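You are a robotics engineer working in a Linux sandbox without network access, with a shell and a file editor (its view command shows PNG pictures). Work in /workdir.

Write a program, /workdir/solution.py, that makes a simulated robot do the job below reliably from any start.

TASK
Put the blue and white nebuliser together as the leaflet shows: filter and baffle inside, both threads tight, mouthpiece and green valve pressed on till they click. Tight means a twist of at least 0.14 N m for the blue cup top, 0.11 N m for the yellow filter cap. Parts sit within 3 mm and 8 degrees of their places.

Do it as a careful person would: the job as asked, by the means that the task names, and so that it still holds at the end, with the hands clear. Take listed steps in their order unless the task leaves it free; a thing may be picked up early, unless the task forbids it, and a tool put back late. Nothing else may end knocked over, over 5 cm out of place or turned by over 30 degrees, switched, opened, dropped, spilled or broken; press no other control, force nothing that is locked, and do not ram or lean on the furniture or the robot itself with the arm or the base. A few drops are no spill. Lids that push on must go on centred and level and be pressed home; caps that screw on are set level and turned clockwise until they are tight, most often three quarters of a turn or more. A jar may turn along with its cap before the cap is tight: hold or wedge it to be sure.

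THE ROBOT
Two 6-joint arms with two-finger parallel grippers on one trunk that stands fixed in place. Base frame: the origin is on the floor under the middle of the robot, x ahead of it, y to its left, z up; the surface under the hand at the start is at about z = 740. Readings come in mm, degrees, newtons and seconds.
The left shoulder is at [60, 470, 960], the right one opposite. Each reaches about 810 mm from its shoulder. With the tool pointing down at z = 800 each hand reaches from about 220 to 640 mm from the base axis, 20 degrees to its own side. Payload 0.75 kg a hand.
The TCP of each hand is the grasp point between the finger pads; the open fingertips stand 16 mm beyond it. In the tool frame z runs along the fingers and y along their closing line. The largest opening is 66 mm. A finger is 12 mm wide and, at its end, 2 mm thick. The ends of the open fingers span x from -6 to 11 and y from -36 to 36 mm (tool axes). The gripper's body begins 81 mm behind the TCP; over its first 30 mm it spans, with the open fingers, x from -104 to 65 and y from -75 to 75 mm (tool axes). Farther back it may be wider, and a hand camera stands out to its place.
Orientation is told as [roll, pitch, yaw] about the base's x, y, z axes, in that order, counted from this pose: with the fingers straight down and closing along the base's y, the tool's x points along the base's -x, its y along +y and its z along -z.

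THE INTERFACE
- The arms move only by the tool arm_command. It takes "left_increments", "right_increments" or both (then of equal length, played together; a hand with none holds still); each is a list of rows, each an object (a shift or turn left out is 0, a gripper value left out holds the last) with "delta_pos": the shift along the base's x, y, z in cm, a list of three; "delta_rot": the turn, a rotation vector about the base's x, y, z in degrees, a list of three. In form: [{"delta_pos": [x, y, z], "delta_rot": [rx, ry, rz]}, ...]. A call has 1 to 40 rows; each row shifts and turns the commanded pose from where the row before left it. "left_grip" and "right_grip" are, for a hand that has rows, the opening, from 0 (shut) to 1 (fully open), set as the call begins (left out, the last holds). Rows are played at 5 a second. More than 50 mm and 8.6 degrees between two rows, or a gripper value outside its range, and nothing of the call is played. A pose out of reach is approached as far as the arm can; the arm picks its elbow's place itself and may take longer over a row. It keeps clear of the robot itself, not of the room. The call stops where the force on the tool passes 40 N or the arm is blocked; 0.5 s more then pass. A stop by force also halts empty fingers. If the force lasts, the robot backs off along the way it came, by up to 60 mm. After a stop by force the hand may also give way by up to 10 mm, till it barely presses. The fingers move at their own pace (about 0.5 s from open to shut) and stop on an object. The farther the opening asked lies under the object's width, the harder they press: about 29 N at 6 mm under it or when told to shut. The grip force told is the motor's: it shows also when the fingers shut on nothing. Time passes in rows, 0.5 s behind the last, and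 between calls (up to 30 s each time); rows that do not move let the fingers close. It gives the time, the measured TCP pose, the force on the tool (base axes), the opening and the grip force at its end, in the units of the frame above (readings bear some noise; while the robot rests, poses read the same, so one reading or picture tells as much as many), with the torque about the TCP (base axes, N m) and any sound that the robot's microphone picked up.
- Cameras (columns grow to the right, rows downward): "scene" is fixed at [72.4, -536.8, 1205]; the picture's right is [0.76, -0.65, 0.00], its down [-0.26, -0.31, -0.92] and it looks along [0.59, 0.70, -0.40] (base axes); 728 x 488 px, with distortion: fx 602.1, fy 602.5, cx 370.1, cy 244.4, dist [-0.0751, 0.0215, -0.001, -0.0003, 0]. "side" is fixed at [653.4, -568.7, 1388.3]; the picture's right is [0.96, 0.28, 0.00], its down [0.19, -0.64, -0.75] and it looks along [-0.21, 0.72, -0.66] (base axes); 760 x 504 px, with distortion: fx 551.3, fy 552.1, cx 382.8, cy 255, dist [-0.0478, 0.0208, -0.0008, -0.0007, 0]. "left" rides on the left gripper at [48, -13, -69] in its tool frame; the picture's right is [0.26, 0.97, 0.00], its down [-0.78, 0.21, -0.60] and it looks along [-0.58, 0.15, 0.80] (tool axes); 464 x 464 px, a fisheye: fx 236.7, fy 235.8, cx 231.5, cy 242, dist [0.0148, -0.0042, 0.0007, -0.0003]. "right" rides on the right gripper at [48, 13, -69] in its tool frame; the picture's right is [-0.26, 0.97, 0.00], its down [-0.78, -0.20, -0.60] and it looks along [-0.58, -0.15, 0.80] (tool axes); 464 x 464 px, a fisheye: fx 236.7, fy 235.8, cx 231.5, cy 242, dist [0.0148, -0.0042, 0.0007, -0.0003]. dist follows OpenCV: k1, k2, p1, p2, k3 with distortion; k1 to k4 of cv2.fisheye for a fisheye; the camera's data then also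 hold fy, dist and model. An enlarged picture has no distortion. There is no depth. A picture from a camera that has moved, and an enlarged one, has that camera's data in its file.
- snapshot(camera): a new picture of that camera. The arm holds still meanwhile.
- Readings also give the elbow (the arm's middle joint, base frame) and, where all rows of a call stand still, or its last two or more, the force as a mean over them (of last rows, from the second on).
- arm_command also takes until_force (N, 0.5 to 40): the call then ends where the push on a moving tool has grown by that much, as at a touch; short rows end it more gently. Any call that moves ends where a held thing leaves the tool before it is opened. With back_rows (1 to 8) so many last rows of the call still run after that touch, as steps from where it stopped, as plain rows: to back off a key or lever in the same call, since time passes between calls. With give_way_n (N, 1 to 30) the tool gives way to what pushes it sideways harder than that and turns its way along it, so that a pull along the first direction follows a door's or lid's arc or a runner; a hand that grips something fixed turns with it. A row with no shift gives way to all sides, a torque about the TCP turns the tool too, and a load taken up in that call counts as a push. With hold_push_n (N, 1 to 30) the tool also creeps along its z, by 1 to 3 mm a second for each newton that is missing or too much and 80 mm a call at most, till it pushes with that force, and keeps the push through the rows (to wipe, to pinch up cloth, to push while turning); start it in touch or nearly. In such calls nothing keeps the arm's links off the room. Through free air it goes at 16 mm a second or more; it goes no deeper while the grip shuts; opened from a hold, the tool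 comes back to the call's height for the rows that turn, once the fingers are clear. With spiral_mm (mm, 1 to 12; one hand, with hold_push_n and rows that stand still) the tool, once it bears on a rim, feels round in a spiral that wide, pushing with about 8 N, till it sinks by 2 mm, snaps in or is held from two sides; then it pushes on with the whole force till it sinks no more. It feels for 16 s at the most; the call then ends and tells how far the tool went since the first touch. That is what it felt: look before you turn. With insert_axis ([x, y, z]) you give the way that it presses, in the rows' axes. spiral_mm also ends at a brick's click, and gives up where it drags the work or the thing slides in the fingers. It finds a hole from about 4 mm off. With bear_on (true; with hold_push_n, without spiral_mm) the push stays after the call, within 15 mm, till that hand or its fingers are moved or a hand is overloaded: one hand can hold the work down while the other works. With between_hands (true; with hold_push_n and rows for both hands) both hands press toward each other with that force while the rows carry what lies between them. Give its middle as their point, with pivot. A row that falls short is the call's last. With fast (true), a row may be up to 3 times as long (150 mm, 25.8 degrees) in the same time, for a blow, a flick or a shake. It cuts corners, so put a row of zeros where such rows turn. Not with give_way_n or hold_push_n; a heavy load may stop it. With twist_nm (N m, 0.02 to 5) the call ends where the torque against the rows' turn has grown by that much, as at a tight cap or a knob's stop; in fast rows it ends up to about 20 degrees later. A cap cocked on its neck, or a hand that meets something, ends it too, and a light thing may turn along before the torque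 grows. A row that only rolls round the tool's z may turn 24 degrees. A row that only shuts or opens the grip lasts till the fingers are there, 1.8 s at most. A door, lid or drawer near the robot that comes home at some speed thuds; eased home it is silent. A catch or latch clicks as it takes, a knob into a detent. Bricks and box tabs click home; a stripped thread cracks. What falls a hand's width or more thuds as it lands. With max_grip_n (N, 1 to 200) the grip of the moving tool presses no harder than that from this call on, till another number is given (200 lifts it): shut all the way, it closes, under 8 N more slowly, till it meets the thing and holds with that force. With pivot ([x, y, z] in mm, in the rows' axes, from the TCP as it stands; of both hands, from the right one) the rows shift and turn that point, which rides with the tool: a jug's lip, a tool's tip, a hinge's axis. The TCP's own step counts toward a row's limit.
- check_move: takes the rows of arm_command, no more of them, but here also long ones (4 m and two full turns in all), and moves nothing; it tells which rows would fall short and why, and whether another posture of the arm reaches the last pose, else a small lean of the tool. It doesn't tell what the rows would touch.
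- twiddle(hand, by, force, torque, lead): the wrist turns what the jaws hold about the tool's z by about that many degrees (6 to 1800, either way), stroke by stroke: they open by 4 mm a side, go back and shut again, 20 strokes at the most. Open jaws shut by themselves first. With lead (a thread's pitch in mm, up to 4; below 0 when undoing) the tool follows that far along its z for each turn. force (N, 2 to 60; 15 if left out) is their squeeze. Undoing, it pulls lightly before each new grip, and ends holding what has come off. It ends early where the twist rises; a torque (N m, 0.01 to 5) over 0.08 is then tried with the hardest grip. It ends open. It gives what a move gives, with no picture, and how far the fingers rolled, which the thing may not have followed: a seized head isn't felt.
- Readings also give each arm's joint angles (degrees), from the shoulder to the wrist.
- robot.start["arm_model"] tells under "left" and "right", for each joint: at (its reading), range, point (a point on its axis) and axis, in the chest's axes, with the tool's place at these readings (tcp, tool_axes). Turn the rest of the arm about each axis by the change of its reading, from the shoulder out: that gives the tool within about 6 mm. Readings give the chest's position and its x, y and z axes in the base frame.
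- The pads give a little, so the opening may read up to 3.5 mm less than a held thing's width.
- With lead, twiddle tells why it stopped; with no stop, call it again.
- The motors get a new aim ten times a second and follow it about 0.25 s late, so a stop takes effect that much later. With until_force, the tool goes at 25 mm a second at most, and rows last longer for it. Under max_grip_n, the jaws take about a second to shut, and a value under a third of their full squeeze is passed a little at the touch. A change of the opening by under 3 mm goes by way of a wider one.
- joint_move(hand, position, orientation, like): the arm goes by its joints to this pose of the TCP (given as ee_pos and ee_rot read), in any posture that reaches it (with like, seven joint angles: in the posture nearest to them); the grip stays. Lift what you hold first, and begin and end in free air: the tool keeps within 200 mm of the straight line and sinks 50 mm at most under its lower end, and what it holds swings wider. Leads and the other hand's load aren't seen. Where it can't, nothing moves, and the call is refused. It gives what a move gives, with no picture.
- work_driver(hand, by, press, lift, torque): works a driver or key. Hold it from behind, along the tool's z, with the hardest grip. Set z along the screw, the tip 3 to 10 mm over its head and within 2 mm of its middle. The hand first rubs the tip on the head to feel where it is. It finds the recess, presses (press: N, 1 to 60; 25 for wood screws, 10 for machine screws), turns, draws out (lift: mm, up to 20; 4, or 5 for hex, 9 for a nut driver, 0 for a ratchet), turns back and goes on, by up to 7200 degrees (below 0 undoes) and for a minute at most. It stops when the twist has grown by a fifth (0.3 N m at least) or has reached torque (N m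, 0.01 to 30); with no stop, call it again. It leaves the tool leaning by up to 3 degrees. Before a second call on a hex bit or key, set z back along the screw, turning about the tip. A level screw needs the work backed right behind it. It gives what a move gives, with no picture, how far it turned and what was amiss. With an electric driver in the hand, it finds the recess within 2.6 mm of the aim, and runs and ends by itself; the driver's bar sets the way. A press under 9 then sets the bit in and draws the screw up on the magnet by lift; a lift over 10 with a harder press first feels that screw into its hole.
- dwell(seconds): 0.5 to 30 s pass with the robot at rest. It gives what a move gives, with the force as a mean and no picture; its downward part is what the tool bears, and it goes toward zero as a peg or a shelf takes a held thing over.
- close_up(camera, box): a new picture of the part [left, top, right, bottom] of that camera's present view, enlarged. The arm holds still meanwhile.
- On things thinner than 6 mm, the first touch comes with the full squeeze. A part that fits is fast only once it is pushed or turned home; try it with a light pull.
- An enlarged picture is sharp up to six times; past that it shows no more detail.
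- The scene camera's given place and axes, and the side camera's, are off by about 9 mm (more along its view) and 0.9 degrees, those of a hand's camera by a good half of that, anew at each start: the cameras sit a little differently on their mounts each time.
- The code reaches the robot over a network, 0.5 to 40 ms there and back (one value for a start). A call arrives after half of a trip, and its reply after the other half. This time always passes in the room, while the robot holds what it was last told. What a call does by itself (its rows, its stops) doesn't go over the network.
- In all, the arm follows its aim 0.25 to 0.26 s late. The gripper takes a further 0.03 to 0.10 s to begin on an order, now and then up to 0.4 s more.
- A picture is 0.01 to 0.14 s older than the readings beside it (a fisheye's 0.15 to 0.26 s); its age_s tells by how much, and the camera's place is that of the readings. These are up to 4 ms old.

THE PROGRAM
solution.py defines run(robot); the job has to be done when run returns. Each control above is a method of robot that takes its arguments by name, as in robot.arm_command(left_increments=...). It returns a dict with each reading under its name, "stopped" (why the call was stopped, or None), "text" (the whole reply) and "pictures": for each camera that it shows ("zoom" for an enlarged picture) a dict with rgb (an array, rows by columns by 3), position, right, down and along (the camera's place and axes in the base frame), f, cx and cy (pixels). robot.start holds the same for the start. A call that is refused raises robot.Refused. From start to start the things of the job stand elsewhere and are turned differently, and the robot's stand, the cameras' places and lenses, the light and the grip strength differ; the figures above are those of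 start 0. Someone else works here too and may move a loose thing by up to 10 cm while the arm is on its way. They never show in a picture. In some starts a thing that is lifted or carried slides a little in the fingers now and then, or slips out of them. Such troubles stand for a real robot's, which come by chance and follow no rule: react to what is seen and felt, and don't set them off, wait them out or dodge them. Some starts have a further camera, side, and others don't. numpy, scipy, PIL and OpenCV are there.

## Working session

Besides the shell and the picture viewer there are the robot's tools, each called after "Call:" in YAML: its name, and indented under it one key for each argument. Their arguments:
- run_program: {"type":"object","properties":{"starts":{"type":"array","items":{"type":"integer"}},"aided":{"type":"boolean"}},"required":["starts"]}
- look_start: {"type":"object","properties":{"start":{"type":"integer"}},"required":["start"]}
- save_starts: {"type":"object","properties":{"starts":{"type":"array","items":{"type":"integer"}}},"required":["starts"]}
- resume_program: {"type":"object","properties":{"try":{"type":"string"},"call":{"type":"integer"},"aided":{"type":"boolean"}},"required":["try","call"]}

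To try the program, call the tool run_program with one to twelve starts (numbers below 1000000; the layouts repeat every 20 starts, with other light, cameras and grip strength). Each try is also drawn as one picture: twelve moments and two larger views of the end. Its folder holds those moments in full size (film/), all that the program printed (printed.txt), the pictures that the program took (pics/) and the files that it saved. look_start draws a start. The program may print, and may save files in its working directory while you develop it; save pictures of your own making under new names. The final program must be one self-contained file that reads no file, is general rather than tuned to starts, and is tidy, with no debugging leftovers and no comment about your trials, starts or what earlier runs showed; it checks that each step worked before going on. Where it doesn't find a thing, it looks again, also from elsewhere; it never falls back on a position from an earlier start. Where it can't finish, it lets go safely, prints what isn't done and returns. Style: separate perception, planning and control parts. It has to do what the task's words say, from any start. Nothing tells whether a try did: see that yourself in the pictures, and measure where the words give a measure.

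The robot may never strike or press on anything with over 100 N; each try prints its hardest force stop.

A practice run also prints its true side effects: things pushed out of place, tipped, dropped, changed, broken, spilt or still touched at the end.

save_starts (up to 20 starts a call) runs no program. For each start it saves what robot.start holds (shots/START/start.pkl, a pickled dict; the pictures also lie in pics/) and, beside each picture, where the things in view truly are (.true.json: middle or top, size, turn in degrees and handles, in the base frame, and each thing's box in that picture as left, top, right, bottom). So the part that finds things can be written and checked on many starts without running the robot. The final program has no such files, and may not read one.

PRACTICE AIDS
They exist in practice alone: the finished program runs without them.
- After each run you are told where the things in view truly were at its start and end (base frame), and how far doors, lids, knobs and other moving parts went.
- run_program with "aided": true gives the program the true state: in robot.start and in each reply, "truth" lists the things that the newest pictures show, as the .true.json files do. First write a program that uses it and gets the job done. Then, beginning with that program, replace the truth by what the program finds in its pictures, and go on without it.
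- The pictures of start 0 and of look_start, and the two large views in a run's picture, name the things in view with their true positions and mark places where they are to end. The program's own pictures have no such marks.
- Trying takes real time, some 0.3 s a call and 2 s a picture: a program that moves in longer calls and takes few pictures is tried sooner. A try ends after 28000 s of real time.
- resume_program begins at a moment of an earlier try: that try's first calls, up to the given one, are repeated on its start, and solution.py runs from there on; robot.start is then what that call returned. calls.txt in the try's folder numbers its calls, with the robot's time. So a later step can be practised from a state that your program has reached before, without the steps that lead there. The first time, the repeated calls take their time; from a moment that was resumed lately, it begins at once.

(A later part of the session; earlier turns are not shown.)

```bash
cd /workdir; cat runs/011*/log.txt | tail -n +22 | cut -c1-250
```

```text
  #23 25.3 r 1 [536.2, -55.7, 829.0] [3.0, -24.1, 37.0] F [-5.7, -5.2, 0.8] T [0.05, -0.07, 0.0] w 23.5 32.6 {'right_grip': 0.0} 
  #24 28.5 r 13 [420.8, -74.3, 828.7] [3.1, -23.5, 33.0] F [9.6, 3.8, -3.5] T [-0.01, -0.01, -0.32] w 23.2 33.1  
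  #25 31.1 r 10 [359.8, -51.2, 827.9] [2.5, -22.5, 32.4] F [7.8, -0.7, -2.7] T [0.13, 0.0, -0.26] w 23.2 33.0  
  #26 31.8 r 1 [358.7, -51.8, 827.8] [2.5, -22.3, 31.8] F [2.1, 5.4, -6.4] T [0.16, -0.09, -0.13] w 23.2 33.0  
  #27 32.8 r 1 [359.5, -53.7, 827.8] [1.7, -22.2, 32.5] F [0.0, 1.2, -2.1] T [0.09, -0.02, -0.01] w 45.4 0.1 {'right_grip': 0.68} 
  #28 34.5 r 6 [359.9, -55.0, 871.1] [1.3, -21.7, 32.7] F [0.0, 0.6, -2.1] T [0.06, -0.06, 0.05] w 45.4 0.0  
  #29 37.3 r 11 [319.4, -43.6, 889.1] [1.2, 0.3, -2.9] F [-0.9, -2.3, 0.2] T [-0.04, -0.03, -0.02] w 65.9 0.0 {'right_grip': 1.0} 
  #30 38.1 r 1 [319.4, -43.5, 889.1] [1.3, 0.3, -2.9] F [-1.5, -1.7, 0.6] T [-0.05, -0.01, 0.02] w 65.9 0.0  
LOOK #31 right ('compressor',) 0.1s err [ 0.2 -0.   0.1 -2.1  1.4 -1.6 -0.  -0.  -0.1  0.   0.   0.2  0.1 -0.  -0. ]
     +compressor sh 0.72 sc 0.88 [361.8  -6.7 740. ] yaw -102.6  TRUE [364.  -2. 740.] yaw -102.0 tilt 0
  #32 41.0 r 11 [469.6, -180.5, 890.8] [2.8, 0.4, -2.4] F [-3.2, -2.8, 1.2] T [0.03, -0.08, -0.01] w 65.9 0.0  
  #33 41.7 r 1 [469.8, -180.5, 890.8] [2.8, 0.4, -2.4] F [-3.6, -1.7, -0.6] T [0.0, -0.07, -0.02] w 65.9 0.1  
LOOK #34 right ('filter', 'cap') 1.3s err [ 0.   0.1 -0.2 -2.1  1.5 -1.7 -0.  -0.  -0.3 -0.1 -0.2  0.1  0.   0.  -0. ]
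     +compressor sh 0.19 sc 0.92 [363.4  -6.3 740. ] yaw -102.7  TRUE [364.  -2. 740.] yaw -102.0 tilt 0
     +filter     sh 1.00 sc 0.80 [ 501.8 -211.9  744.2] yaw 0.0  TRUE [ 505. -205.  744.] yaw -90.0 tilt 0
     +cap        sh 1.00 sc 0.86 [ 582.9 -212.9  743.5] yaw -0.0  TRUE [ 585. -205.  744.] yaw -90.0 tilt 0
CHECKPOINT dragged 34
  #35 45.0 r 7 [504.7, -206.4, 834.1] [2.4, -0.2, -2.4] F [-2.3, -2.6, 0.3] T [-0.08, 0.08, -0.01] w 40.0 0.2 {'right_grip': 0.61} 
  #36 45.8 r 1 [504.9, -206.4, 834.1] [2.4, -0.3, -2.4] F [-3.3, -2.4, 0.3] T [-0.05, 0.07, -0.01] w 40.0 0.0  
LOOK #37 right ('filter',) 0.1s err [ 0.1  0.1 -0.2 -2.1  1.4 -1.8 -0.  -0.  -0.2  0.  -0.1 -0.1  0.  -0.  -0. ]
     +filter     sh 1.00 sc 0.81 [ 501.9 -211.4  744. ] yaw -0.0  TRUE [ 505. -205.  744.] yaw -90.0 tilt 0
     +cap        sh 1.00 sc 0.86 [ 582.7 -212.7  743.3] yaw -0.0  TRUE [ 585. -205.  744.] yaw -90.0 tilt 0
  #38 47.7 r 6 [500.1, -205.7, 791.6] [2.1, 0.1, -3.0] F [0.5, 0.6, 1.2] T [0.0, 0.08, 0.01] w 40.0 0.0 {'right_grip': 0.61} 
  #39 48.4 r 1 [500.0, -205.7, 791.4] [2.1, 0.1, -3.0] F [1.1, 0.4, 1.0] T [-0.04, 0.06, 0.01] w 40.0 0.0  
LOOK #40 right ('filter',) 0.2s err [ 0.1  0.1 -0.2 -2.1  1.4 -1.8 -0.  -0.  -0.1  0.  -0.1  0.1 -0.   0.  -0. ]
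     +filter     sh 1.00 sc 0.77 [ 501.9 -211.1  744.1] yaw 0.0  TRUE [ 505. -205.  744.] yaw -90.0 tilt 0
     +cap        sh 1.00 sc 0.89 [ 582.4 -212.4  743.6] yaw -0.0  TRUE [ 585. -205.  744.] yaw -90.0 tilt 0
  #41 50.0 r 4 [510.8, -203.8, 784.6] [2.5, -1.0, -2.7] F [-3.7, -1.7, 0.8] T [-0.08, 0.03, 0.02] w 40.0 0.1  
  #42 51.4 r 4 [500.4, -205.5, 772.5] [2.1, 1.5, -3.1] F [-0.4, 0.1, 1.0] T [-0.1, 0.08, -0.01] w 40.0 0.1  
  #43 52.3 r 2 [506.9, -204.8, 774.2] [2.4, -0.3, -3.0] F [4.0, 3.1, -1.6] T [-0.04, 0.11, -0.01] w 40.0 0.0  
  #44 53.5 r 2 [503.0, -203.9, 774.3] [2.6, 0.7, -3.3] F [2.2, 1.5, -2.0] T [0.02, -0.08, -0.02] w 40.0 0.0  
  #45 54.4 r 2 [506.7, -203.7, 774.5] [2.7, -0.4, -2.8] F [2.3, 1.6, -0.4] T [-0.03, 0.09, 0.01] w 40.0 0.0  
  #46 55.4 r 2 [504.7, -203.8, 774.5] [2.8, 0.2, -3.2] F [3.3, 2.4, -1.4] T [0.02, -0.11, 0.02] w 40.0 0.1  
  #47 56.3 r 2 [506.6, -204.7, 774.5] [2.5, -0.4, -2.6] F [4.0, 3.0, -1.1] T [-0.04, 0.06, 0.0] w 40.0 0.1  
before grip [ 1.3 -0.6 13.9]
  #48 57.2 r 1 [507.0, -205.3, 774.7] [2.3, -0.5, -2.6] F [0.6, 0.6, -0.2] T [0.08, -0.04, -0.02] w 14.6 32.8 {'right_grip': 0.0} 
  #49 59.0 r 6 [509.4, -203.6, 796.5] [2.4, -0.5, -2.4] F [0.3, 1.0, -2.3] T [0.02, -0.08, -0.01] w 14.6 33.2  
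  #50 59.8 r 1 [509.6, -203.5, 796.8] [2.5, -0.5, -2.4] F [0.2, 0.1, -2.4] T [0.02, -0.08, 0.02] w 14.6 33.2  
LOOK #51 right () 0.2s err [ 0.1  0.2 -0.2 -2.1  1.4 -1.8 -0.1 -0.  -0.   0.2  0.   0.2 -0.   0.  -0. ]
     +filter     sh 0.44 sc 0.73 [ 504.4 -210.6  766.5] yaw 0.1 in right [ 3.8 -0.2 29. ] tilt [-0.5  0.3] TRUE [ 508. -205.  766.] yaw -90.0 tilt 0
     +cap        sh 0.43 sc 0.86 [ 582.4 -212.3  743.7] yaw -0.0  TRUE [ 586. -205.  744.] yaw -90.0 tilt 0
  #52 61.9 r 7 [510.5, -202.4, 868.4] [2.6, -0.3, -2.4] F [0.4, 0.8, -1.9] T [0.05, -0.08, -0.05] w 14.6 33.0  
  #53 64.7 r 11 [361.4, -48.8, 869.1] [2.0, -0.2, -1.8] F [-2.2, -3.3, -0.7] T [0.1, -0.05, -0.02] w 14.6 33.1  
  #54 65.4 r 1 [361.5, -48.7, 869.2] [2.0, -0.2, -1.8] F [-2.6, -2.9, 0.1] T [0.04, 0.01, 0.01] w 14.6 33.1  
LOOK #55 right ('compressor',) 0.2s err [ 0.1  0.2 -0.2 -2.1  1.4 -1.7 -0.1  0.  -0.1  0.   0.1  0.1  0.  -0.   0. ]
     +compressor sh 0.73 sc 0.93 [362.7  -5.8 740. ] yaw -102.5  TRUE [364.  -2. 740.] yaw -102.0 tilt 0
     +filter     sh 0.44 sc 0.60 [360.  -55.7 839.2] yaw 0.4 in right [ 3.8 -0.2 29. ] tilt [-0.7  0.3] TRUE [362. -52. 839.] yaw -90.0 tilt 1
  #56 67.2 r 5 [361.3, -52.2, 853.4] [2.0, 1.5, -2.0] F [-1.0, 0.7, 1.6] T [-0.09, 0.03, 0.01] w 14.6 32.8  
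  #57 68.0 r 1 [361.3, -52.3, 853.1] [2.0, 1.5, -2.0] F [0.3, -0.6, 1.1] T [-0.07, 0.0, 0.02] w 14.6 32.8  
LOOK #58 right ('compressor',) 0.2s err [ 0.1  0.2 -0.2 -2.1  1.4 -1.8 -0.1  0.  -0.1 -0.1  0.1 -0.  -0.  -0.  -0. ]
     +compressor sh 0.64 sc 0.94 [362.7  -5.8 740. ] yaw -102.5  TRUE [364.  -2. 740.] yaw -102.0 tilt 0
     +filter     sh 0.44 sc 0.60 [358.8 -59.2 823.3] yaw 0.3 in right [ 3.9 -0.2 29. ] tilt [-0.7  0.3] TRUE [361. -55. 823.] yaw -90.0 tilt 1
  #59 69.3 r 3 [360.9, -50.1, 848.7] [2.0, 0.7, -2.5] F [0.7, 0.5, 1.3] T [-0.08, 0.08, 0.01] w 14.6 32.7  
  #60 70.1 r 1 [360.9, -50.1, 848.5] [2.0, 0.7, -2.5] F [0.3, 0.6, 1.6] T [-0.03, 0.09, -0.01] w 14.6 33.7  
LOOK #61 right ('compressor',) 0.2s err [ 0.2  0.2 -0.2 -2.1  1.4 -1.7 -0.1  0.  -0.1  0.   0.  -0.  -0.  -0.   0. ]
     +compressor sh 0.61 sc 0.94 [362.7  -5.8 740. ] yaw -102.5  TRUE [364.  -2. 740.] yaw -102.0 tilt 0
     +filter     sh 0.44 sc 0.59 [358.7 -57.  818.7] yaw -0.2 in right [ 3.9 -0.2 28.9] tilt [-0.8  0.3] TRUE [361. -53. 818.] yaw -90.0 tilt 1
  #62 71.3 r 2 [361.3, -50.2, 847.2] [1.9, 0.5, -2.6] F [0.4, -1.0, 1.3] T [-0.04, 0.08, -0.05] w 14.6 33.0  
  #63 72.3 r 2 [361.6, -50.1, 845.3] [1.8, 0.5, -2.5] F [-1.6, -1.4, 1.0] T [-0.02, 0.05, -0.03] w 14.6 33.3  
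  #64 73.3 r 2 [362.3, -48.8, 845.1] [2.2, 0.3, -2.6] F [-0.1, -1.0, 0.6] T [0.0, -0.02, 0.04] w 14.6 33.1  
  #65 74.2 r 2 [360.6, -49.7, 845.0] [1.8, 0.7, -2.5] F [-0.9, -0.5, 1.2] T [0.04, -0.11, 0.0] w 14.6 33.5  
        filter [50.6  6.9 75.2] tilt [-0.9  0.5] ([361.0, -53.0, 827.0], [815.0, 839.0], -90.0, 1)
CHECKPOINT filter_hover 65
  #66 75.4 r 3 [361.8, -49.4, 840.1] [1.8, 0.5, -2.5] F [-0.7, -0.8, 0.6] T [-0.06, 0.05, -0.01] w 14.6 32.9  
        filter [50.   8.  70.3] tilt [-0.8  0.3] ([362.0, -52.0, 822.0], [810.0, 834.0], -90.0, 1)
  #67 76.1 r 1 [361.9, -49.0, 839.3] [1.9, 0.4, -2.5] F [-0.7, -0.2, 1.3] T [-0.08, 0.11, 0.02] w 14.6 33.4  
       0.8 filter [49.5  8.1 69.5] tilt [-0.7  0.3] ([362.0, -52.0, 821.0], [809.0, 834.0], -90.0, 1)
  #68 76.9 r 1 [362.0, -48.7, 838.0] [1.9, 0.2, -2.4] F [-1.5, -1.6, 0.9] T [-0.04, 0.13, 0.01] w 14.6 33.1  
       1.3 filter [49.2  8.2 68.2] tilt [-0.7  0.1] ([362.0, -52.0, 820.0], [808.0, 832.0], -90.0, 1)
  #69 77.6 r 1 [362.0, -48.7, 837.5] [2.0, 0.2, -2.4] F [-1.3, -1.4, 1.1] T [-0.12, 0.11, -0.01] w 14.6 33.0  
       0.5 filter [49.1  8.2 67.7] tilt [-0.6  0.1] ([362.0, -52.0, 820.0], [807.0, 832.0], -90.0, 1)
  #70 78.4 r 1 [361.9, -48.9, 836.7] [2.0, 0.2, -2.4] F [-1.8, -2.3, 2.4] T [-0.1, 0.12, 0.01] w 14.6 33.2  
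       0.8 filter [49.4  8.1 66.9] tilt [-0.6  0.1] ([362.0, -52.0, 819.0], [807.0, 831.0], -90.0, 1)
  #71 79.1 r 1 [361.9, -48.9, 836.5] [2.0, 0.2, -2.4] F [-1.1, -1.8, 1.8] T [-0.1, 0.07, 0.01] w 14.6 33.3  
       0.2 filter [49.4  8.1 66.7] tilt [-0.6  0.1] ([362.0, -52.0, 819.0], [806.0, 831.0], -90.0, 1)
  #72 79.9 r 1 [361.6, -49.3, 833.1] [1.9, 0.2, -2.3] F [0.6, 0.6, 1.8] T [-0.07, -0.01, -0.02] w 14.6 33.1  
       3.4 filter [49.9  7.9 63.3] tilt [-0.7  0.1] ([362.0, -52.0, 815.0], [803.0, 827.0], -90.0, 1)
  #73 80.6 r 1 [361.8, -49.7, 831.8] [1.9, 0.2, -2.3] F [0.1, -0.3, 10.4] T [-0.09, 0.11, 0.01] w 14.6 32.8  
       1.3 filter [50.2  8.2 62. ] tilt [-0.7  0.1] ([361.0, -52.0, 814.0], [802.0, 826.0], -90.0, 1)
  #74 81.4 r 1 [361.9, -49.6, 831.7] [2.0, 0.2, -2.3] F [0.6, 0.4, 11.5] T [-0.08, 0.11, 0.02] w 14.6 32.8  
LOOK #75 right () 0.2s err [ 0.2  0.2 -0.2 -2.1  1.4 -1.7 -0.1  0.   0.   0.2  0.  -0.1  0.  -0.   0. ]
     +compressor sh 0.43 sc 0.94 [362.9  -5.8 740. ] yaw -102.5  TRUE [364.  -2. 740.] yaw -102.0 tilt 0
     -filter     sh 0.44 sc 0.14 [359.7 -56.4 802. ] yaw 0.1 in right [ 3.9 -0.2 28.9] tilt [-0.8  0.3] TRUE [361. -52. 802.] yaw -90.0 tilt 1
  #76 82.3 r 1 [362.0, -49.5, 832.1] [2.1, 0.2, -2.3] F [-2.1, -0.8, -2.1] T [0.07, 0.03, -0.01] w 14.6 33.3  
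  #77 83.3 r 1 [362.0, -49.4, 832.5] [2.1, 0.1, -2.3] F [-1.1, -1.2, -0.9] T [0.08, -0.05, 0.0] w 30.5 0.0 {'right_grip': 0.45} 
  #78 85.0 r 6 [364.9, -45.3, 866.6] [2.8, -0.1, -1.6] F [0.8, -0.4, -1.0] T [0.05, -0.03, 0.01] w 30.5 0.0  
  #79 85.8 r 1 [365.0, -45.2, 866.9] [2.8, -0.2, -1.6] F [0.6, 0.2, -2.1] T [0.06, -0.05, -0.03] w 30.5 0.1  
LOOK #80 right () 0.2s err [ 0.2  0.2 -0.1 -2.1  1.3 -1.7 -0.1  0.   0.  -0.  -0.   0.2  0.  -0.   0. ]
     +compressor sh 0.75 sc 0.93 [362.9  -5.9 740. ] yaw -102.5  TRUE [364.  -2. 740.] yaw -102.0 tilt 0
     +filter     sh 1.00 sc 0.66 [359.7 -56.3 802.3] yaw -102.5 in compressor [50.   7.9 62.3] tilt [-0.3 -0.1] TRUE [362. -52. 802.] yaw -90.0 tilt 0
CHECKPOINT filter 80
  #81 88.5 r 10 [469.8, -182.4, 881.3] [3.0, 0.5, -2.9] F [-2.6, -2.0, -0.3] T [0.0, -0.03, 0.02] w 30.5 0.0  
  #82 90.7 r 8 [585.9, -206.1, 835.9] [2.5, -0.1, -2.5] F [-6.9, -3.2, -0.6] T [0.07, -0.06, 0.0] w 55.6 0.1 {'right_grip': 0.85} 
  #83 91.5 r 1 [586.1, -206.1, 836.0] [2.6, -0.1, -2.5] F [-6.5, -3.4, 0.1] T [0.08, -0.06, -0.01] w 55.6 0.1  
LOOK #84 right ('cap',) 0.2s err [ 0.2  0.2 -0.2 -2.1  1.4 -1.7 -0.1 -0.   0.   0.1 -0.   0.1  0.  -0.  -0. ]
     +cap        sh 1.00 sc 0.84 [ 582.6 -211.3  743.9] yaw -0.0  TRUE [ 586. -205.  744.] yaw -90.0 tilt 0
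  #85 93.4 r 6 [583.6, -205.6, 794.6] [2.4, 0.1, -2.1] F [1.4, 0.8, 1.5] T [-0.04, 0.11, 0.0] w 55.6 0.0 {'right_grip': 0.85} 
  #86 94.2 r 1 [583.5, -205.6, 794.3] [2.4, 0.1, -2.1] F [0.8, 0.1, 0.6] T [-0.01, 0.08, 0.03] w 55.6 0.1  
LOOK #87 right ('cap',) 0.2s err [ 0.2  0.2 -0.2 -2.1  1.4 -1.7 -0.1 -0.  -0.  -0.1 -0.1 -0.  -0.  -0.   0. ]
     +cap        sh 1.00 sc 0.84 [ 582.6 -211.2  743.9] yaw -0.0  TRUE [ 586. -205.  744.] yaw -90.0 tilt 0
  #88 96.1 r 6 [590.6, -201.7, 778.1] [2.7, -1.1, -2.8] F [3.0, 1.4, 0.7] T [-0.07, 0.03, -0.01] w 55.6 0.1  
  #89 97.5 r 4 [579.8, -207.8, 762.7] [1.1, 1.2, -2.8] F [1.1, 1.0, 0.0] T [-0.02, 0.08, 0.02] w 55.6 0.1  
  #90 98.6 r 3 [585.8, -203.7, 768.1] [2.4, -0.5, -2.9] F [4.7, 2.9, -2.2] T [-0.01, 0.02, -0.03] w 55.6 0.0  
  #91 99.6 r 2 [586.4, -205.3, 770.2] [1.9, -0.6, -2.7] F [-0.7, -0.2, -0.4] T [0.06, -0.05, -0.01] w 55.6 0.1  
  #92 100.5 r 2 [588.4, -201.8, 770.5] [2.9, -1.2, -2.8] F [3.9, 2.8, -0.8] T [-0.09, 0.07, 0.02] w 55.6 0.0  
  #93 101.5 r 2 [586.2, -205.7, 773.2] [1.6, -0.4, -2.6] F [-0.4, -0.4, -1.3] T [0.05, -0.08, 0.0] w 55.6 0.0  
  #94 102.4 r 2 [587.0, -203.1, 771.3] [2.4, -0.8, -2.7] F [7.8, 3.6, -1.4] T [-0.09, 0.02, 0.01] w 55.6 0.0  
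before grip [ 0.8  1.4 10.6]
  #95 103.9 r 1 [587.0, -203.0, 771.6] [2.4, -0.8, -2.7] F [0.9, 0.5, -0.8] T [0.01, -0.04, 0.03] w 30.8 33.1 {'right_grip': 0.0} 
  #96 105.6 r 6 [590.5, -200.1, 795.8] [3.0, -1.1, -2.6] F [4.7, 2.6, -2.1] T [0.01, -0.09, 0.0] w 30.8 33.4  
  #97 106.4 r 1 [590.6, -200.1, 796.1] [3.0, -1.1, -2.6] F [3.7, 2.1, -2.1] T [0.01, -0.1, -0.01] w 30.8 32.8  
LOOK #98 right () 0.2s err [ 0.2  0.2 -0.2 -2.1  1.4 -1.7 -0.1 -0.  -0.   0.   0.   0.   0.  -0.  -0. ]
     +cap        sh 0.62 sc 0.87 [ 586.4 -206.8  769. ] yaw -0.0 in right [ 2.9 -0.2 25.7] tilt [-1.2 -0. ] TRUE [ 589. -201.  769.] yaw -90.0 tilt 1
  #99 108.6 r 7 [591.7, -198.6, 877.9] [2.9, -1.0, -2.2] F [-5.1, -3.0, -0.2] T [0.0, -0.05, -0.02] w 30.8 33.3  
  #100 111.7 r 13 [357.6, -53.2, 863.3] [0.8, 1.7, -2.5] F [4.0, 3.5, -0.4] T [-0.05, 0.03, 0.03] w 30.8 32.9  
  #101 112.5 r 1 [357.6, -53.2, 863.5] [0.8, 1.7, -2.5] F [2.4, 3.6, -0.5] T [-0.05, 0.05, -0.01] w 30.8 32.7  
LOOK #102 right ('compressor',) 0.2s err [ 0.2  0.2 -0.2 -2.2  1.4 -1.7 -0.1 -0.  -0.  -0.   0.   0.  -0.  -0.   0. ]
     +compressor sh 0.58 sc 0.94 [362.9  -5.5 740. ] yaw -102.5  TRUE [364.  -2. 740.] yaw -102.0 tilt 0
     +cap        sh 0.62 sc 0.90 [356.2 -60.3 836.8] yaw 0.3 in right [ 2.9 -0.1 25.8] tilt [-1.4 -0.2] TRUE [358. -56. 837.] yaw -89.0 tilt 2
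  #103 113.9 r 3 [362.2, -50.5, 866.3] [2.2, 1.0, -3.2] F [3.0, 4.7, -1.4] T [-0.07, 0.0, 0.02] w 30.8 33.0  
  #104 114.6 r 1 [362.0, -50.3, 866.9] [2.3, 0.9, -3.2] F [2.6, 5.0, -0.3] T [-0.08, 0.01, 0.01] w 30.8 33.3  
LOOK #105 right ('compressor',) 0.2s err [ 0.2  0.2 -0.2 -2.2  1.4 -1.7 -0.1 -0.  -0.1 -0.  -0.1  0.1  0.  -0.  -0. ]
     +compressor sh 0.62 sc 0.94 [362.8  -5.5 740. ] yaw -102.5  TRUE [364.  -2. 740.] yaw -102.0 tilt 0
     -filter     sh 0.17 sc 0.09 [359.7 -56.  802.2] yaw -102.5 in compressor [50.   7.9 62.2] tilt [-0.3 -0.1] TRUE [362. -52. 802.] yaw -90.0 tilt 0
     +cap        sh 0.62 sc 0.89 [361.  -56.9 839.9] yaw -0.4 in right [ 2.9 -0.1 25.9] tilt [-1.5 -0.2] TRUE [363. -53. 840.] yaw -90.0 tilt 1
  #106 116.2 r 4 [359.3, -49.3, 858.4] [2.2, 1.1, -2.6] F [0.2, -0.3, 1.8] T [-0.08, 0.05, 0.04] w 30.8 32.5  
  #107 117.0 r 1 [359.2, -49.4, 858.2] [2.2, 1.1, -2.6] F [-0.4, 0.9, 1.3] T [-0.07, 0.05, 0.03] w 30.8 33.1  
LOOK #108 right ('compressor',) 0.2s err [ 0.2  0.2 -0.2 -2.2  1.4 -1.7 -0.1 -0.  -0.   0.   0.1 -0.1  0.  -0.  -0. ]
     +compressor sh 0.56 sc 0.94 [362.9  -5.6 740. ] yaw -102.5  TRUE [364.  -2. 740.] yaw -102.0 tilt 0
     +cap        sh 0.62 sc 0.91 [358.  -55.8 831.3] yaw 0.3 in right [ 2.9 -0.1 25.9] tilt [-1.5 -0.2] TRUE [360. -52. 832.] yaw -89.0 tilt 1
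  #109 118.1 r 2 [359.2, -49.1, 855.9] [2.0, 0.8, -2.0] F [0.6, -0.3, 1.8] T [-0.06, 0.09, -0.04] w 30.8 32.7  
  #110 119.0 r 2 [361.7, -49.7, 855.9] [1.9, 0.1, -2.0] F [0.8, 0.8, 0.5] T [-0.04, 0.04, -0.02] w 30.8 32.9  
  #111 120.0 r 2 [358.8, -51.6, 855.0] [1.4, 0.9, -2.1] F [-0.3, -1.9, 0.3] T [0.04, -0.1, 0.01] w 30.8 33.5  
  #112 120.9 r 2 [362.2, -48.9, 854.8] [2.1, -0.1, -1.9] F [-1.0, -1.3, 0.5] T [-0.04, 0.06, -0.01] w 30.8 33.0  
        cap [48.9  9.4 87.9] tilt [-0.1  0.5] ([363.0, -52.0, 842.0], [829.0, 856.0], -89.0, 0)
  #113 122.3 r 4 [360.2, -49.4, 847.0] [2.2, 0.4, -2.0] F [0.0, 0.6, 1.0] T [-0.11, 0.04, 0.03] w 30.8 33.3  
        cap [49.8  7.3 80.1] tilt [-0.1  1. ] ([361.0, -52.0, 834.0], [821.0, 848.0], -89.0, 0)
  #114 123.7 r 4 [360.7, -50.2, 839.8] [2.0, 0.2, -2.0] F [-0.1, 0.2, 0.2] T [-0.08, 0.07, 0.03] w 30.8 33.3  
        cap [50.5  8.  72.9] tilt [-0.3  0.8] ([361.0, -53.0, 827.0], [813.0, 841.0], -89.0, 0)
CHECKPOINT cap_hover 114
  #115 124.4 r 1 [360.5, -50.4, 838.0] [2.0, 0.2, -2.0] F [-0.4, 0.4, 0.8] T [-0.02, 0.1, 0.0] w 30.8 32.9  
       1.8 cap [50.8  7.9 71.1] tilt [-0.3  0.8] ([361.0, -53.0, 825.0], [812.0, 839.0], -89.0, 0)
  #116 125.2 r 1 [360.8, -49.8, 836.5] [2.0, 0.1, -2.0] F [0.1, 1.5, 1.3] T [-0.07, 0.06, -0.02] w 30.8 33.1  
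       1.5 cap [50.1  8.1 69.6] tilt [-0.3  0.7] ([362.0, -53.0, 824.0], [810.0, 837.0], -89.0, 0)
  #117 125.9 r 1 [360.6, -49.9, 835.1] [2.0, 0.2, -2.0] F [-0.4, 1.3, -0.2] T [-0.05, 0.08, -0.02] w 30.8 32.8  
       1.4 cap [50.3  7.8 68.2] tilt [-0.3  0.8] ([362.0, -53.0, 822.0], [809.0, 836.0], -89.0, 0)
  #118 126.7 r 1 [360.8, -49.9, 834.4] [2.0, 0.2, -2.0] F [0.7, 0.3, 1.2] T [-0.01, 0.07, 0.0] w 30.8 32.8  
       0.7 cap [50.2  8.  67.5] tilt [-0.3  0.8] ([362.0, -53.0, 822.0], [808.0, 835.0], -89.0, 0)
  #119 127.4 r 1 [360.6, -49.9, 833.7] [2.0, 0.2, -2.0] F [0.0, 0.7, 5.0] T [-0.02, 0.11, -0.05] w 30.8 33.4  
       0.7 cap [50.3  7.8 66.8] tilt [-0.3  0.8] ([361.0, -53.0, 821.0], [807.0, 834.0], -89.0, 0)
  #120 128.2 r 1 [360.6, -49.9, 833.6] [2.0, 0.2, -2.0] F [-0.6, -0.6, 6.9] T [-0.03, 0.11, -0.04] w 30.8 32.9  
       0.1 cap [50.3  7.8 66.7] tilt [-0.3  0.8] ([361.0, -53.0, 821.0], [807.0, 834.0], -89.0, 0)
  #121 128.9 r 1 [360.7, -49.9, 833.6] [2.0, 0.2, -2.0] F [-1.6, -2.1, 8.5] T [0.06, 0.0, 0.0] w 30.8 33.0  
       0.0 cap [50.2  7.9 66.7] tilt [-0.3  0.8] ([361.0, -53.0, 821.0], [807.0, 834.0], -89.0, 0)
  #122 129.7 r 1 [360.7, -49.9, 833.6] [2.0, 0.2, -2.0] F [2.6, 2.7, 13.5] T [0.02, 0.1, 0.0] w 30.8 33.4  
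       0.0 cap [50.2  7.9 66.7] tilt [-0.3  0.8] ([361.0, -53.0, 821.0], [807.0, 834.0], -89.0, 0)
  #123 130.4 r 1 [360.7, -49.9, 833.5] [2.0, 0.2, -2.0] F [1.8, 2.3, 13.3] T [-0.05, 0.13, -0.03] w 30.8 32.8  
LOOK #124 right () 0.2s err [ 0.2  0.2 -0.2 -2.2  1.4 -1.7 -0.1  0.  -0.1  0.   0.2 -0.1  0.  -0.  -0. ]
     +compressor sh 0.41 sc 0.94 [362.9  -5.8 740. ] yaw -102.5  TRUE [364.  -2. 740.] yaw -102.0 tilt 0
     +cap        sh 0.62 sc 0.86 [359.8 -56.2 806.7] yaw 1.0 in right [ 2.9 -0.1 25.9] tilt [-1.5 -0.2] TRUE [361. -53. 807.] yaw -89.0 tilt 0
CHECKPOINT cap_on 124
```

```bash
cd /workdir; wc -l src/*.py dev/*; cat src/a_geometry.py src/b_shapes.py
```

```text
     89 src/a_geometry.py
    234 src/b_shapes.py
    196 src/c_vision.py
    164 src/d_world.py
    170 src/e_control.py
     34 src/f_plan.py
    100 src/g_job.py
      0 dev/__pycache__
      2 dev/build.sh
     72 dev/bundle.py
     36 dev/exp0.py
     25 dev/fing_data.py
     36 dev/fing_fit.py
     66 dev/harness.py
     41 dev/kin.py
     10 dev/mont.py
    987 dev/neb.py
     20 dev/rect.py
     55 dev/shapes.py
     33 dev/util.py
    216 dev/vis.py
   2586 total
"""Puts the nebuliser together, step by step as its leaflet shows.

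The hand cameras do all the seeing. Outlines of the known shapes are fitted to their pictures, which tells
both where the things are and how far the hands really lie from their readings.
Lengths are in mm, angles in degrees, forces in N; poses are 4 x 4 matrices.
"""
import cv2
import numpy as np
from scipy.spatial import ConvexHull
from scipy.spatial.transform import Rotation

UP = np.array([0.0, 0.0, 1.0])
TOOL_DOWN = np.diag([-1.0, 1.0, -1.0])
TABLE = 740.0
TRAY_FLOOR = 4.0


class Trouble(Exception):
    """A step did not work out."""


# ======================================================================================================
# Geometry
# ======================================================================================================

def unit(v):
    return v / (np.linalg.norm(v, axis=-1, keepdims=True) + 1e-12)


def turn(vector):
    """The rotation matrix of a rotation vector."""
    return cv2.Rodrigues(np.radians(np.array(vector, float)))[0]


def turn_vector(matrix):
    return Rotation.from_matrix(matrix).as_rotvec(degrees=True)


def frame(rotation=np.eye(3), origin=(0, 0, 0)):
    pose = np.eye(4)
    pose[:3, :3], pose[:3, 3] = rotation, origin
    return pose


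def frame_of_axes(axes, origin):
    u, _, v = np.linalg.svd(np.array(axes, float).T)
    return frame(u @ v, origin)


def shift(x=0.0, y=0.0, z=0.0):
    return frame(origin=(x, y, z))


def upright(origin, yaw=0.0):
    return frame(turn(yaw * UP), origin)


def yaw_of(pose):
    """How far the y axis of a pose is turned about the vertical."""
    return np.degrees(np.arctan2(-pose[0, 1], pose[1, 1]))


def wrapped(angle):
    return (angle + 180) % 360 - 180


def inverse(pose):
    return frame(pose[:3, :3].T, -pose[:3, :3].T @ pose[:3, 3])


def carry(pose, points):
    return np.asarray(points, float) @ pose[:3, :3].T + pose[:3, 3]


def nudge(change):
    """The pose of a shift and a rotation vector."""
    return frame(turn(change[3:6]), change[:3])


def gap(start, end):
    """Shift and rotation vector from one pose to another, in the axes that both are given in."""
    return np.r_[end[:3, 3] - start[:3, 3], turn_vector(end[:3, :3] @ start[:3, :3].T)]


def between(start, end, share):
    step = share * gap(start, end)
    return frame(turn(step[3:]) @ start[:3, :3], start[:3, 3] + step[:3])


# ======================================================================================================
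# Perception: the shapes of things
# ======================================================================================================

# How a thing differs from what lies behind it, as (brighter, redder than blue, greener).
CONTRAST = {'any': (0, 0, 0), 'white': (1, -0.2, 0), 'dark': (-1, 0, 0), 'blue': (0, -1, 0),
            'yellow': (0, 0.7, 0.7), 'orange': (0, 1, -0.3), 'green': (0, 0, 1), 'clear': (0.2, -0.8, 1)}

# The columns of a table of edge points.
POINT, TANGENT, NORMAL, KEY, LENGTH = slice(0, 3), slice(3, 6), slice(6, 9), slice(9, 12), 12


def contrast(colour):
    return unit(np.array(CONTRAST[colour], float))


def edge_table(points, tangent, normal, key, length):
    edges = np.empty((len(points), 13))
    edges[:, POINT], edges[:, TANGENT], edges[:, NORMAL] = points, tangent, normal
    edges[:, KEY], edges[:, LENGTH] = key, length
    return edges


def perimeter(core, radius):
    """Samples round a rectangle with rounded corners: centre, outward way, straight length and arc."""
    count = int(np.clip(0.9 * radius, 7, 16))
    corners = np.array([(1, 1), (-1, 1), (-1, -1), (1, -1), (1, 1)]) * core
    rows = []
    for quarter, (here, following) in enumerate(zip(corners, corners[1:])):
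        for angle in (quarter + (np.arange(count) + 0.5) / count) * np.pi / 2:
            rows.append([*here, 0, np.cos(angle), np.sin(angle), 0, 0, np.pi / 2 / count])
        length, angle = np.linalg.norm(following - here), (quarter + 1) * np.pi / 2
        steps = int(np.ceil(length / 4))
        for step in range(steps):
            centre = here + (step + 0.5) / steps * (following - here)
            rows.append([*centre, 0, np.cos(angle), np.sin(angle), 0, length / steps, 0])
    rows = np.array(rows)
    return rows[:, :3], rows[:, 3:6], rows[:, 6], rows[:, 7]


class Lathe:
    """A profile of (radius, height, sharpness of the crease) swept round an axis or a rectangular core."""

    def __init__(self, profile, colour, at=(0, 0, 0), core=(0, 0)):
        self.r, self.z, self.crease = np.array(profile, float).T
        self.at, self.core, self.key = np.array(at, float), np.array(core, float), contrast(colour)
        self.normal = unit(np.c_[np.diff(self.z), -np.diff(self.r)])
        self.centre, self.out, self.straight, self.arc = perimeter(self.core, self.r.max())
        self.hulls = [np.r_[self.ring(i), self.ring(i + 1)] for i in np.flatnonzero(self.normal[:, 0] > 0.01)]
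        self.bottom = self.z.min() - 0.5
        section = np.zeros((int(10 * np.ptp(self.z)) + 12, int(10 * self.r.max()) + 8), np.uint8)
        corners = np.c_[np.where(self.r > 0, 10 * self.r, -5), 10 * (self.z - self.bottom)]
        cv2.fillPoly(section, [np.round(corners).astype(np.int32)], 1)
        self.section = cv2.erode(section, np.ones((5, 5), np.uint8))

    def ring(self, i):
        return self.at + self.centre + self.r[i] * self.out + self.z[i] * UP

    def contains(self, points):
        points = points - self.at
        beyond = np.maximum(np.abs(points[..., :2]) - self.core, 0)
        row = np.clip(10 * (points[..., 2] - self.bottom), 0, self.section.shape[0] - 1)
        column = np.minimum(10 * np.hypot(beyond[..., 0], beyond[..., 1]), self.section.shape[1] - 1)
        return self.section[row.astype(int), column.astype(int)] > 0

    def edges(self, eye):
        return [*self.rims(eye - self.at), *self.flanks(eye - self.at)]

    def rims(self, eye):
        reach = ((eye - self.centre) * self.out).sum(1)
        facing = [nr * (reach - self.r[i]) + nz * (eye[2] - self.z[i]) > 0
                  for i, (nr, nz) in enumerate(self.normal)]
        for i in range(1, len(self.r) - 1):
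            below, above = self.normal[i - 1], self.normal[i]
            convex = below[0] * above[1] > below[1] * above[0]
            normal = (below + above)[0] * self.out + (below + above)[1] * UP
            length = self.straight + self.r[i] * self.arc
            for chosen, key, weight in (((facing[i - 1] != facing[i]) & convex, self.key, 1),
                                        (facing[i - 1] & facing[i], 0, self.crease[i])):
                if weight and chosen.any():
                    yield edge_table(self.ring(i), np.cross(UP, self.out), normal, key, weight * length)[chosen]

    def flanks(self, eye):
        for signs in [(1, 1), (1, -1), (-1, 1), (-1, -1)] if self.core.any() else [(0, 0)]:
            axis = np.r_[self.core * signs, 0]
            x, y, height = eye - axis
            for i in np.flatnonzero(self.normal[:, 0] > 0.05):
                nr, nz = self.normal[i]
                cosine = (self.r[i] - nz * (height - self.z[i]) / nr) / (np.hypot(x, y) + 1e-9)
                if abs(cosine) >= 1:
                    continue
                dr, dz = self.r[i + 1] - self.r[i], self.z[i + 1] - self.z[i]
                count = int(np.ceil(np.hypot(dr, dz) / 1.5))
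                share = (np.arange(count) + 0.5) / count
                for angle in np.arctan2(y, x) + np.arccos(cosine) * np.array([1, -1]):
                    out = np.array([np.cos(angle), np.sin(angle), 0])
                    if (out[:2] * signs >= 0).all():
                        points = np.outer(self.r[i] + share * dr, out) + np.outer(self.z[i] + share * dz, UP)
                        yield edge_table(self.at + axis + points, unit(dr * out + dz * UP), nr * out + nz * UP,
                                         self.key, np.hypot(dr, dz) / count)


class Border:
    """A closed line where a colour ends: inside it (side 1), outside it (side -1) or, on a wall, below it."""
    hulls = ()

    def __init__(self, radius, at, colour, side=1, core=(0, 0), wall=False):
        centre, out, straight, arc = perimeter(np.array(core, float), radius)
        self.facing = out if wall else UP
        self.table = edge_table(centre + radius * out + at, np.cross(UP, out), UP if wall else side * out,
                                contrast(colour), straight + radius * arc)

    def contains(self, points):
        return False

    def edges(self, eye):
        return [self.table[(unit(eye - self.table[:, POINT]) * self.facing).sum(1) > 0.2]]


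class Block:
    """The convex hull of some corners; keep picks the points of its outline that are real edges."""

    def __init__(self, corners, colour, keep=None):
        self.corners, self.key, self.keep = np.array(corners, float), contrast(colour), keep
        hull = ConvexHull(self.corners)
        self.planes = hull.equations
        self.sides = [(*(set(hull.simplices[f]) & set(hull.simplices[g])), f, g)
                      for f, neighbours in enumerate(hull.neighbors) for g in neighbours if f < g]
        self.hulls = [np.concatenate([np.linspace(*self.corners[[a, b]], 5) for a, b, _, _ in self.sides])]

    def contains(self, points):
        return (points @ self.planes[:, :3].T + self.planes[:, 3]).max(-1) < -0.25

    def edges(self, eye):
        facing = self.planes[:, :3] @ eye + self.planes[:, 3] > 0
        tables = []
        for a, b, f, g in self.sides:
            if facing[f] != facing[g]:
                along = self.corners[b] - self.corners[a]
                count = int(np.ceil(np.linalg.norm(along)))
                points = self.corners[a] + np.outer((np.arange(count) + 0.5) / count, along)
                table = edge_table(points, unit(along), self.planes[f, :3] + self.planes[g, :3], self.key,
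                                   np.linalg.norm(along) / count)
                tables.append(table[self.keep(points)] if self.keep else table)
        return tables


class Shape:
    """Pieces that make up one rigid thing, with the origin in the middle of its foot."""

    def __init__(self, *pieces):
        self.pieces = pieces
        self.hulls = [hull for piece in pieces for hull in piece.hulls]
        size = np.linalg.norm(np.ptp(np.concatenate(self.hulls), axis=0)) if self.hulls else 1.0
        self.depths = 0.6 * 1.15 ** np.arange(np.log(size / 0.6) / np.log(1.15))

    def hit(self, origins, ways, pieces):
        points = origins[:, None] + ways[:, None] * self.depths[:, None]
        inside = np.zeros(points.shape[:2], bool)
        for piece in pieces:
            inside |= piece.contains(points)
        return inside.any(1)

    def edges(self, eye):
        """The edges that show from eye. One with the thing itself behind it has no known contrast."""
        tables = [np.zeros((0, 13))]
        for piece in self.pieces:
            edges = np.concatenate([tables[0], *piece.edges(eye)])
            edges = edges[~self.hit(edges[:, POINT], unit(eye - edges[:, POINT]), self.pieces)]
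            sight = unit(edges[:, POINT] - eye)
            edges[:, NORMAL] = unit(edges[:, NORMAL] - sight * (edges[:, NORMAL] * sight).sum(1, keepdims=True))
            alike = [other for other in self.pieces if other.hulls and piece.hulls and (other.key == piece.key).all()]
            inner = self.hit(edges[:, POINT] + 0.4 * edges[:, NORMAL], sight, alike) & edges[:, KEY].any(1)
            edges[inner, KEY] = 0
            edges[inner, LENGTH] *= 0.5
            tables.append(edges)
        return np.concatenate(tables)


def spout_pieces():
    sections = [(-8, 23, 10, 9), (-22, 24, 10.3, 8), (-39, 26.5, 12.6, 6), (-47, 27.5, 12.5, 5)]
    angle = np.linspace(0, 2 * np.pi, 16, endpoint=False)
    ovals = [np.c_[wide * np.cos(angle), np.full(16, y), z + high * np.sin(angle)] for y, z, wide, high in sections]
    joins = [y for y, *_ in sections[:-1]]
    return [Block(np.r_[a, b], 'white', lambda points: abs(points[:, 1:2] - joins).min(1) > 0.1)
            for a, b in zip(ovals, ovals[1:])]


def finger_shape(side):
    """A finger in the tool's axes, with its tip on the plane y = 0."""
    tip = [(9.5, 0, 15), (-0.5, 0, 15), (9.35, 1.8, 15), (0.2, 1.8, 15),
           (19.5, 5.5, -41), (-20.7, 5.5, -41), (20.2, 26.5, -41), (1.5, 21, -41)]
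    knuckle = [(x, y, z) for z, xs, ys in ((-38, (-21, 21), (5, 28)), (-55, (-26, 36), (5, 45)),
                                           (-70, (-26, 36), (5, 45))) for x in xs for y in ys]
    return Shape(Block(np.array(tip) * (1, side, 1), 'dark', lambda points: points[:, 2] > -25),
                 Block(np.array(knuckle) * (1, side, 1), 'dark', lambda points: np.zeros(len(points), bool)))


# The compressor's axes: x runs to the filter's end, y from the button's side to the back.
DECK = 62.0
HALF_DEPTH = 57.5
SOCKET_AT = np.array([50.0, 8.0, 0.0])
HOLDER_AT = np.array([-38.0, 8.0, 0.0])
SOCKET = [(8.7, 62, 0), (11.9, 62, 0), (11.9, 71.7, 0), (10.7, 73, 0), (8.7, 73, 1), (8.7, 62, 0)]
HOUSING = [(0, 0, 0), (22.2, 0, 0), (23.4, 0.8, 0), (23.4, 13, 0), (23, 13.1, 0), (23, 60.2, 1), (21.8, 62, 0),
           (0, 62, 0)]
PROFILES = {
    'filter': ('white', [(0, 0, 0), (6.9, 0, 0), (8, 1.1, 0), (8, 22.8, 0.5), (6.9, 24, 0), (0, 24, 0)]),
    'cap': ('yellow', [(0, 23, 0), (13, 23, 0), (13, 0, 0), (15.2, 0, 0), (15.9, 0.7, 0), (15.9, 23.7, 0.5),
                       (14.1, 27, 0.5), (0, 27, 0)]),
    'cup': ('clear', [(0, 0, 0), (12.5, 0, 0), (13.4, 1, 0), (13.4, 19, 0), (20.4, 27.5, 0), (20.4, 51.8, 0.5),
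                      (17.4, 51.8, 0), (17.2, 61.1, 0), (16.4, 62, 0), (15.5, 62, 0.5), (15.5, 27, 0), (0, 27, 0)]),
    'baffle': ('orange', [(0, 0, 0), (7.3, 0, 0), (7.3, 19.6, 0), (10.4, 22.1, 0), (10.4, 23.9, 0), (4.9, 28, 0),
                          (4.9, 48.7, 0.3), (4, 50, 0.3), (0, 50, 0)]),
    'top': ('blue', [(6.8, 26, 0), (18, 11, 0), (18, 0, 0), (21.4, 0, 0), (22.4, 0.8, 0), (22.4, 12.8, 0.3),
                     (20.5, 17.3, 0), (17.2, 20.5, 0), (12.4, 24.3, 0), (12.5, 28, 0.5), (9.4, 28, 0),
                     (9.4, 38.8, 0.3), (8.4, 40, 0), (6.8, 40, 1), (6.8, 26, 0)]),
    'mouthpiece': ('white', [(0, 0, 0), (12.3, 0, 0), (13, 0.6, 0), (13, 33.5, 0.5), (7, 34, 0), (7, 41.8, 0.3),
                             (5.9, 43, 0), (0, 43, 0)]),
    'valve': ('green', [(0, 0, 0), (10.4, 0, 0), (10.9, 0.5, 0), (10.9, 14.4, 0.5), (9.5, 16, 0.5), (0, 16, 0)]),
}

# Every thing has a round piece, by which it is sought.
ROUND = {name: Shape(Lathe(profile, colour)) for name, (colour, profile) in PROFILES.items()}
SHAPES = dict(ROUND)
SHAPES['mouthpiece'] = Shape(*ROUND['mouthpiece'].pieces, *spout_pieces())
SHAPES['compressor'] = Shape(Lathe(HOUSING, 'any', core=(62, 34.5)), Lathe(SOCKET, 'blue', SOCKET_AT),
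                             Border(18.3, HOLDER_AT + DECK * UP, 'blue'),
                             Border(15.6, HOLDER_AT + DECK * UP, 'blue', side=-1),
                             Border(23.4, 13.1 * UP, 'blue', core=(62, 34.5), wall=True))
ROUND['compressor'] = Shape(Lathe(SOCKET, 'blue'))
FINGERS = {side: finger_shape(side) for side in (1, -1)}

wc: dev/__pycache__: Is a directory
```

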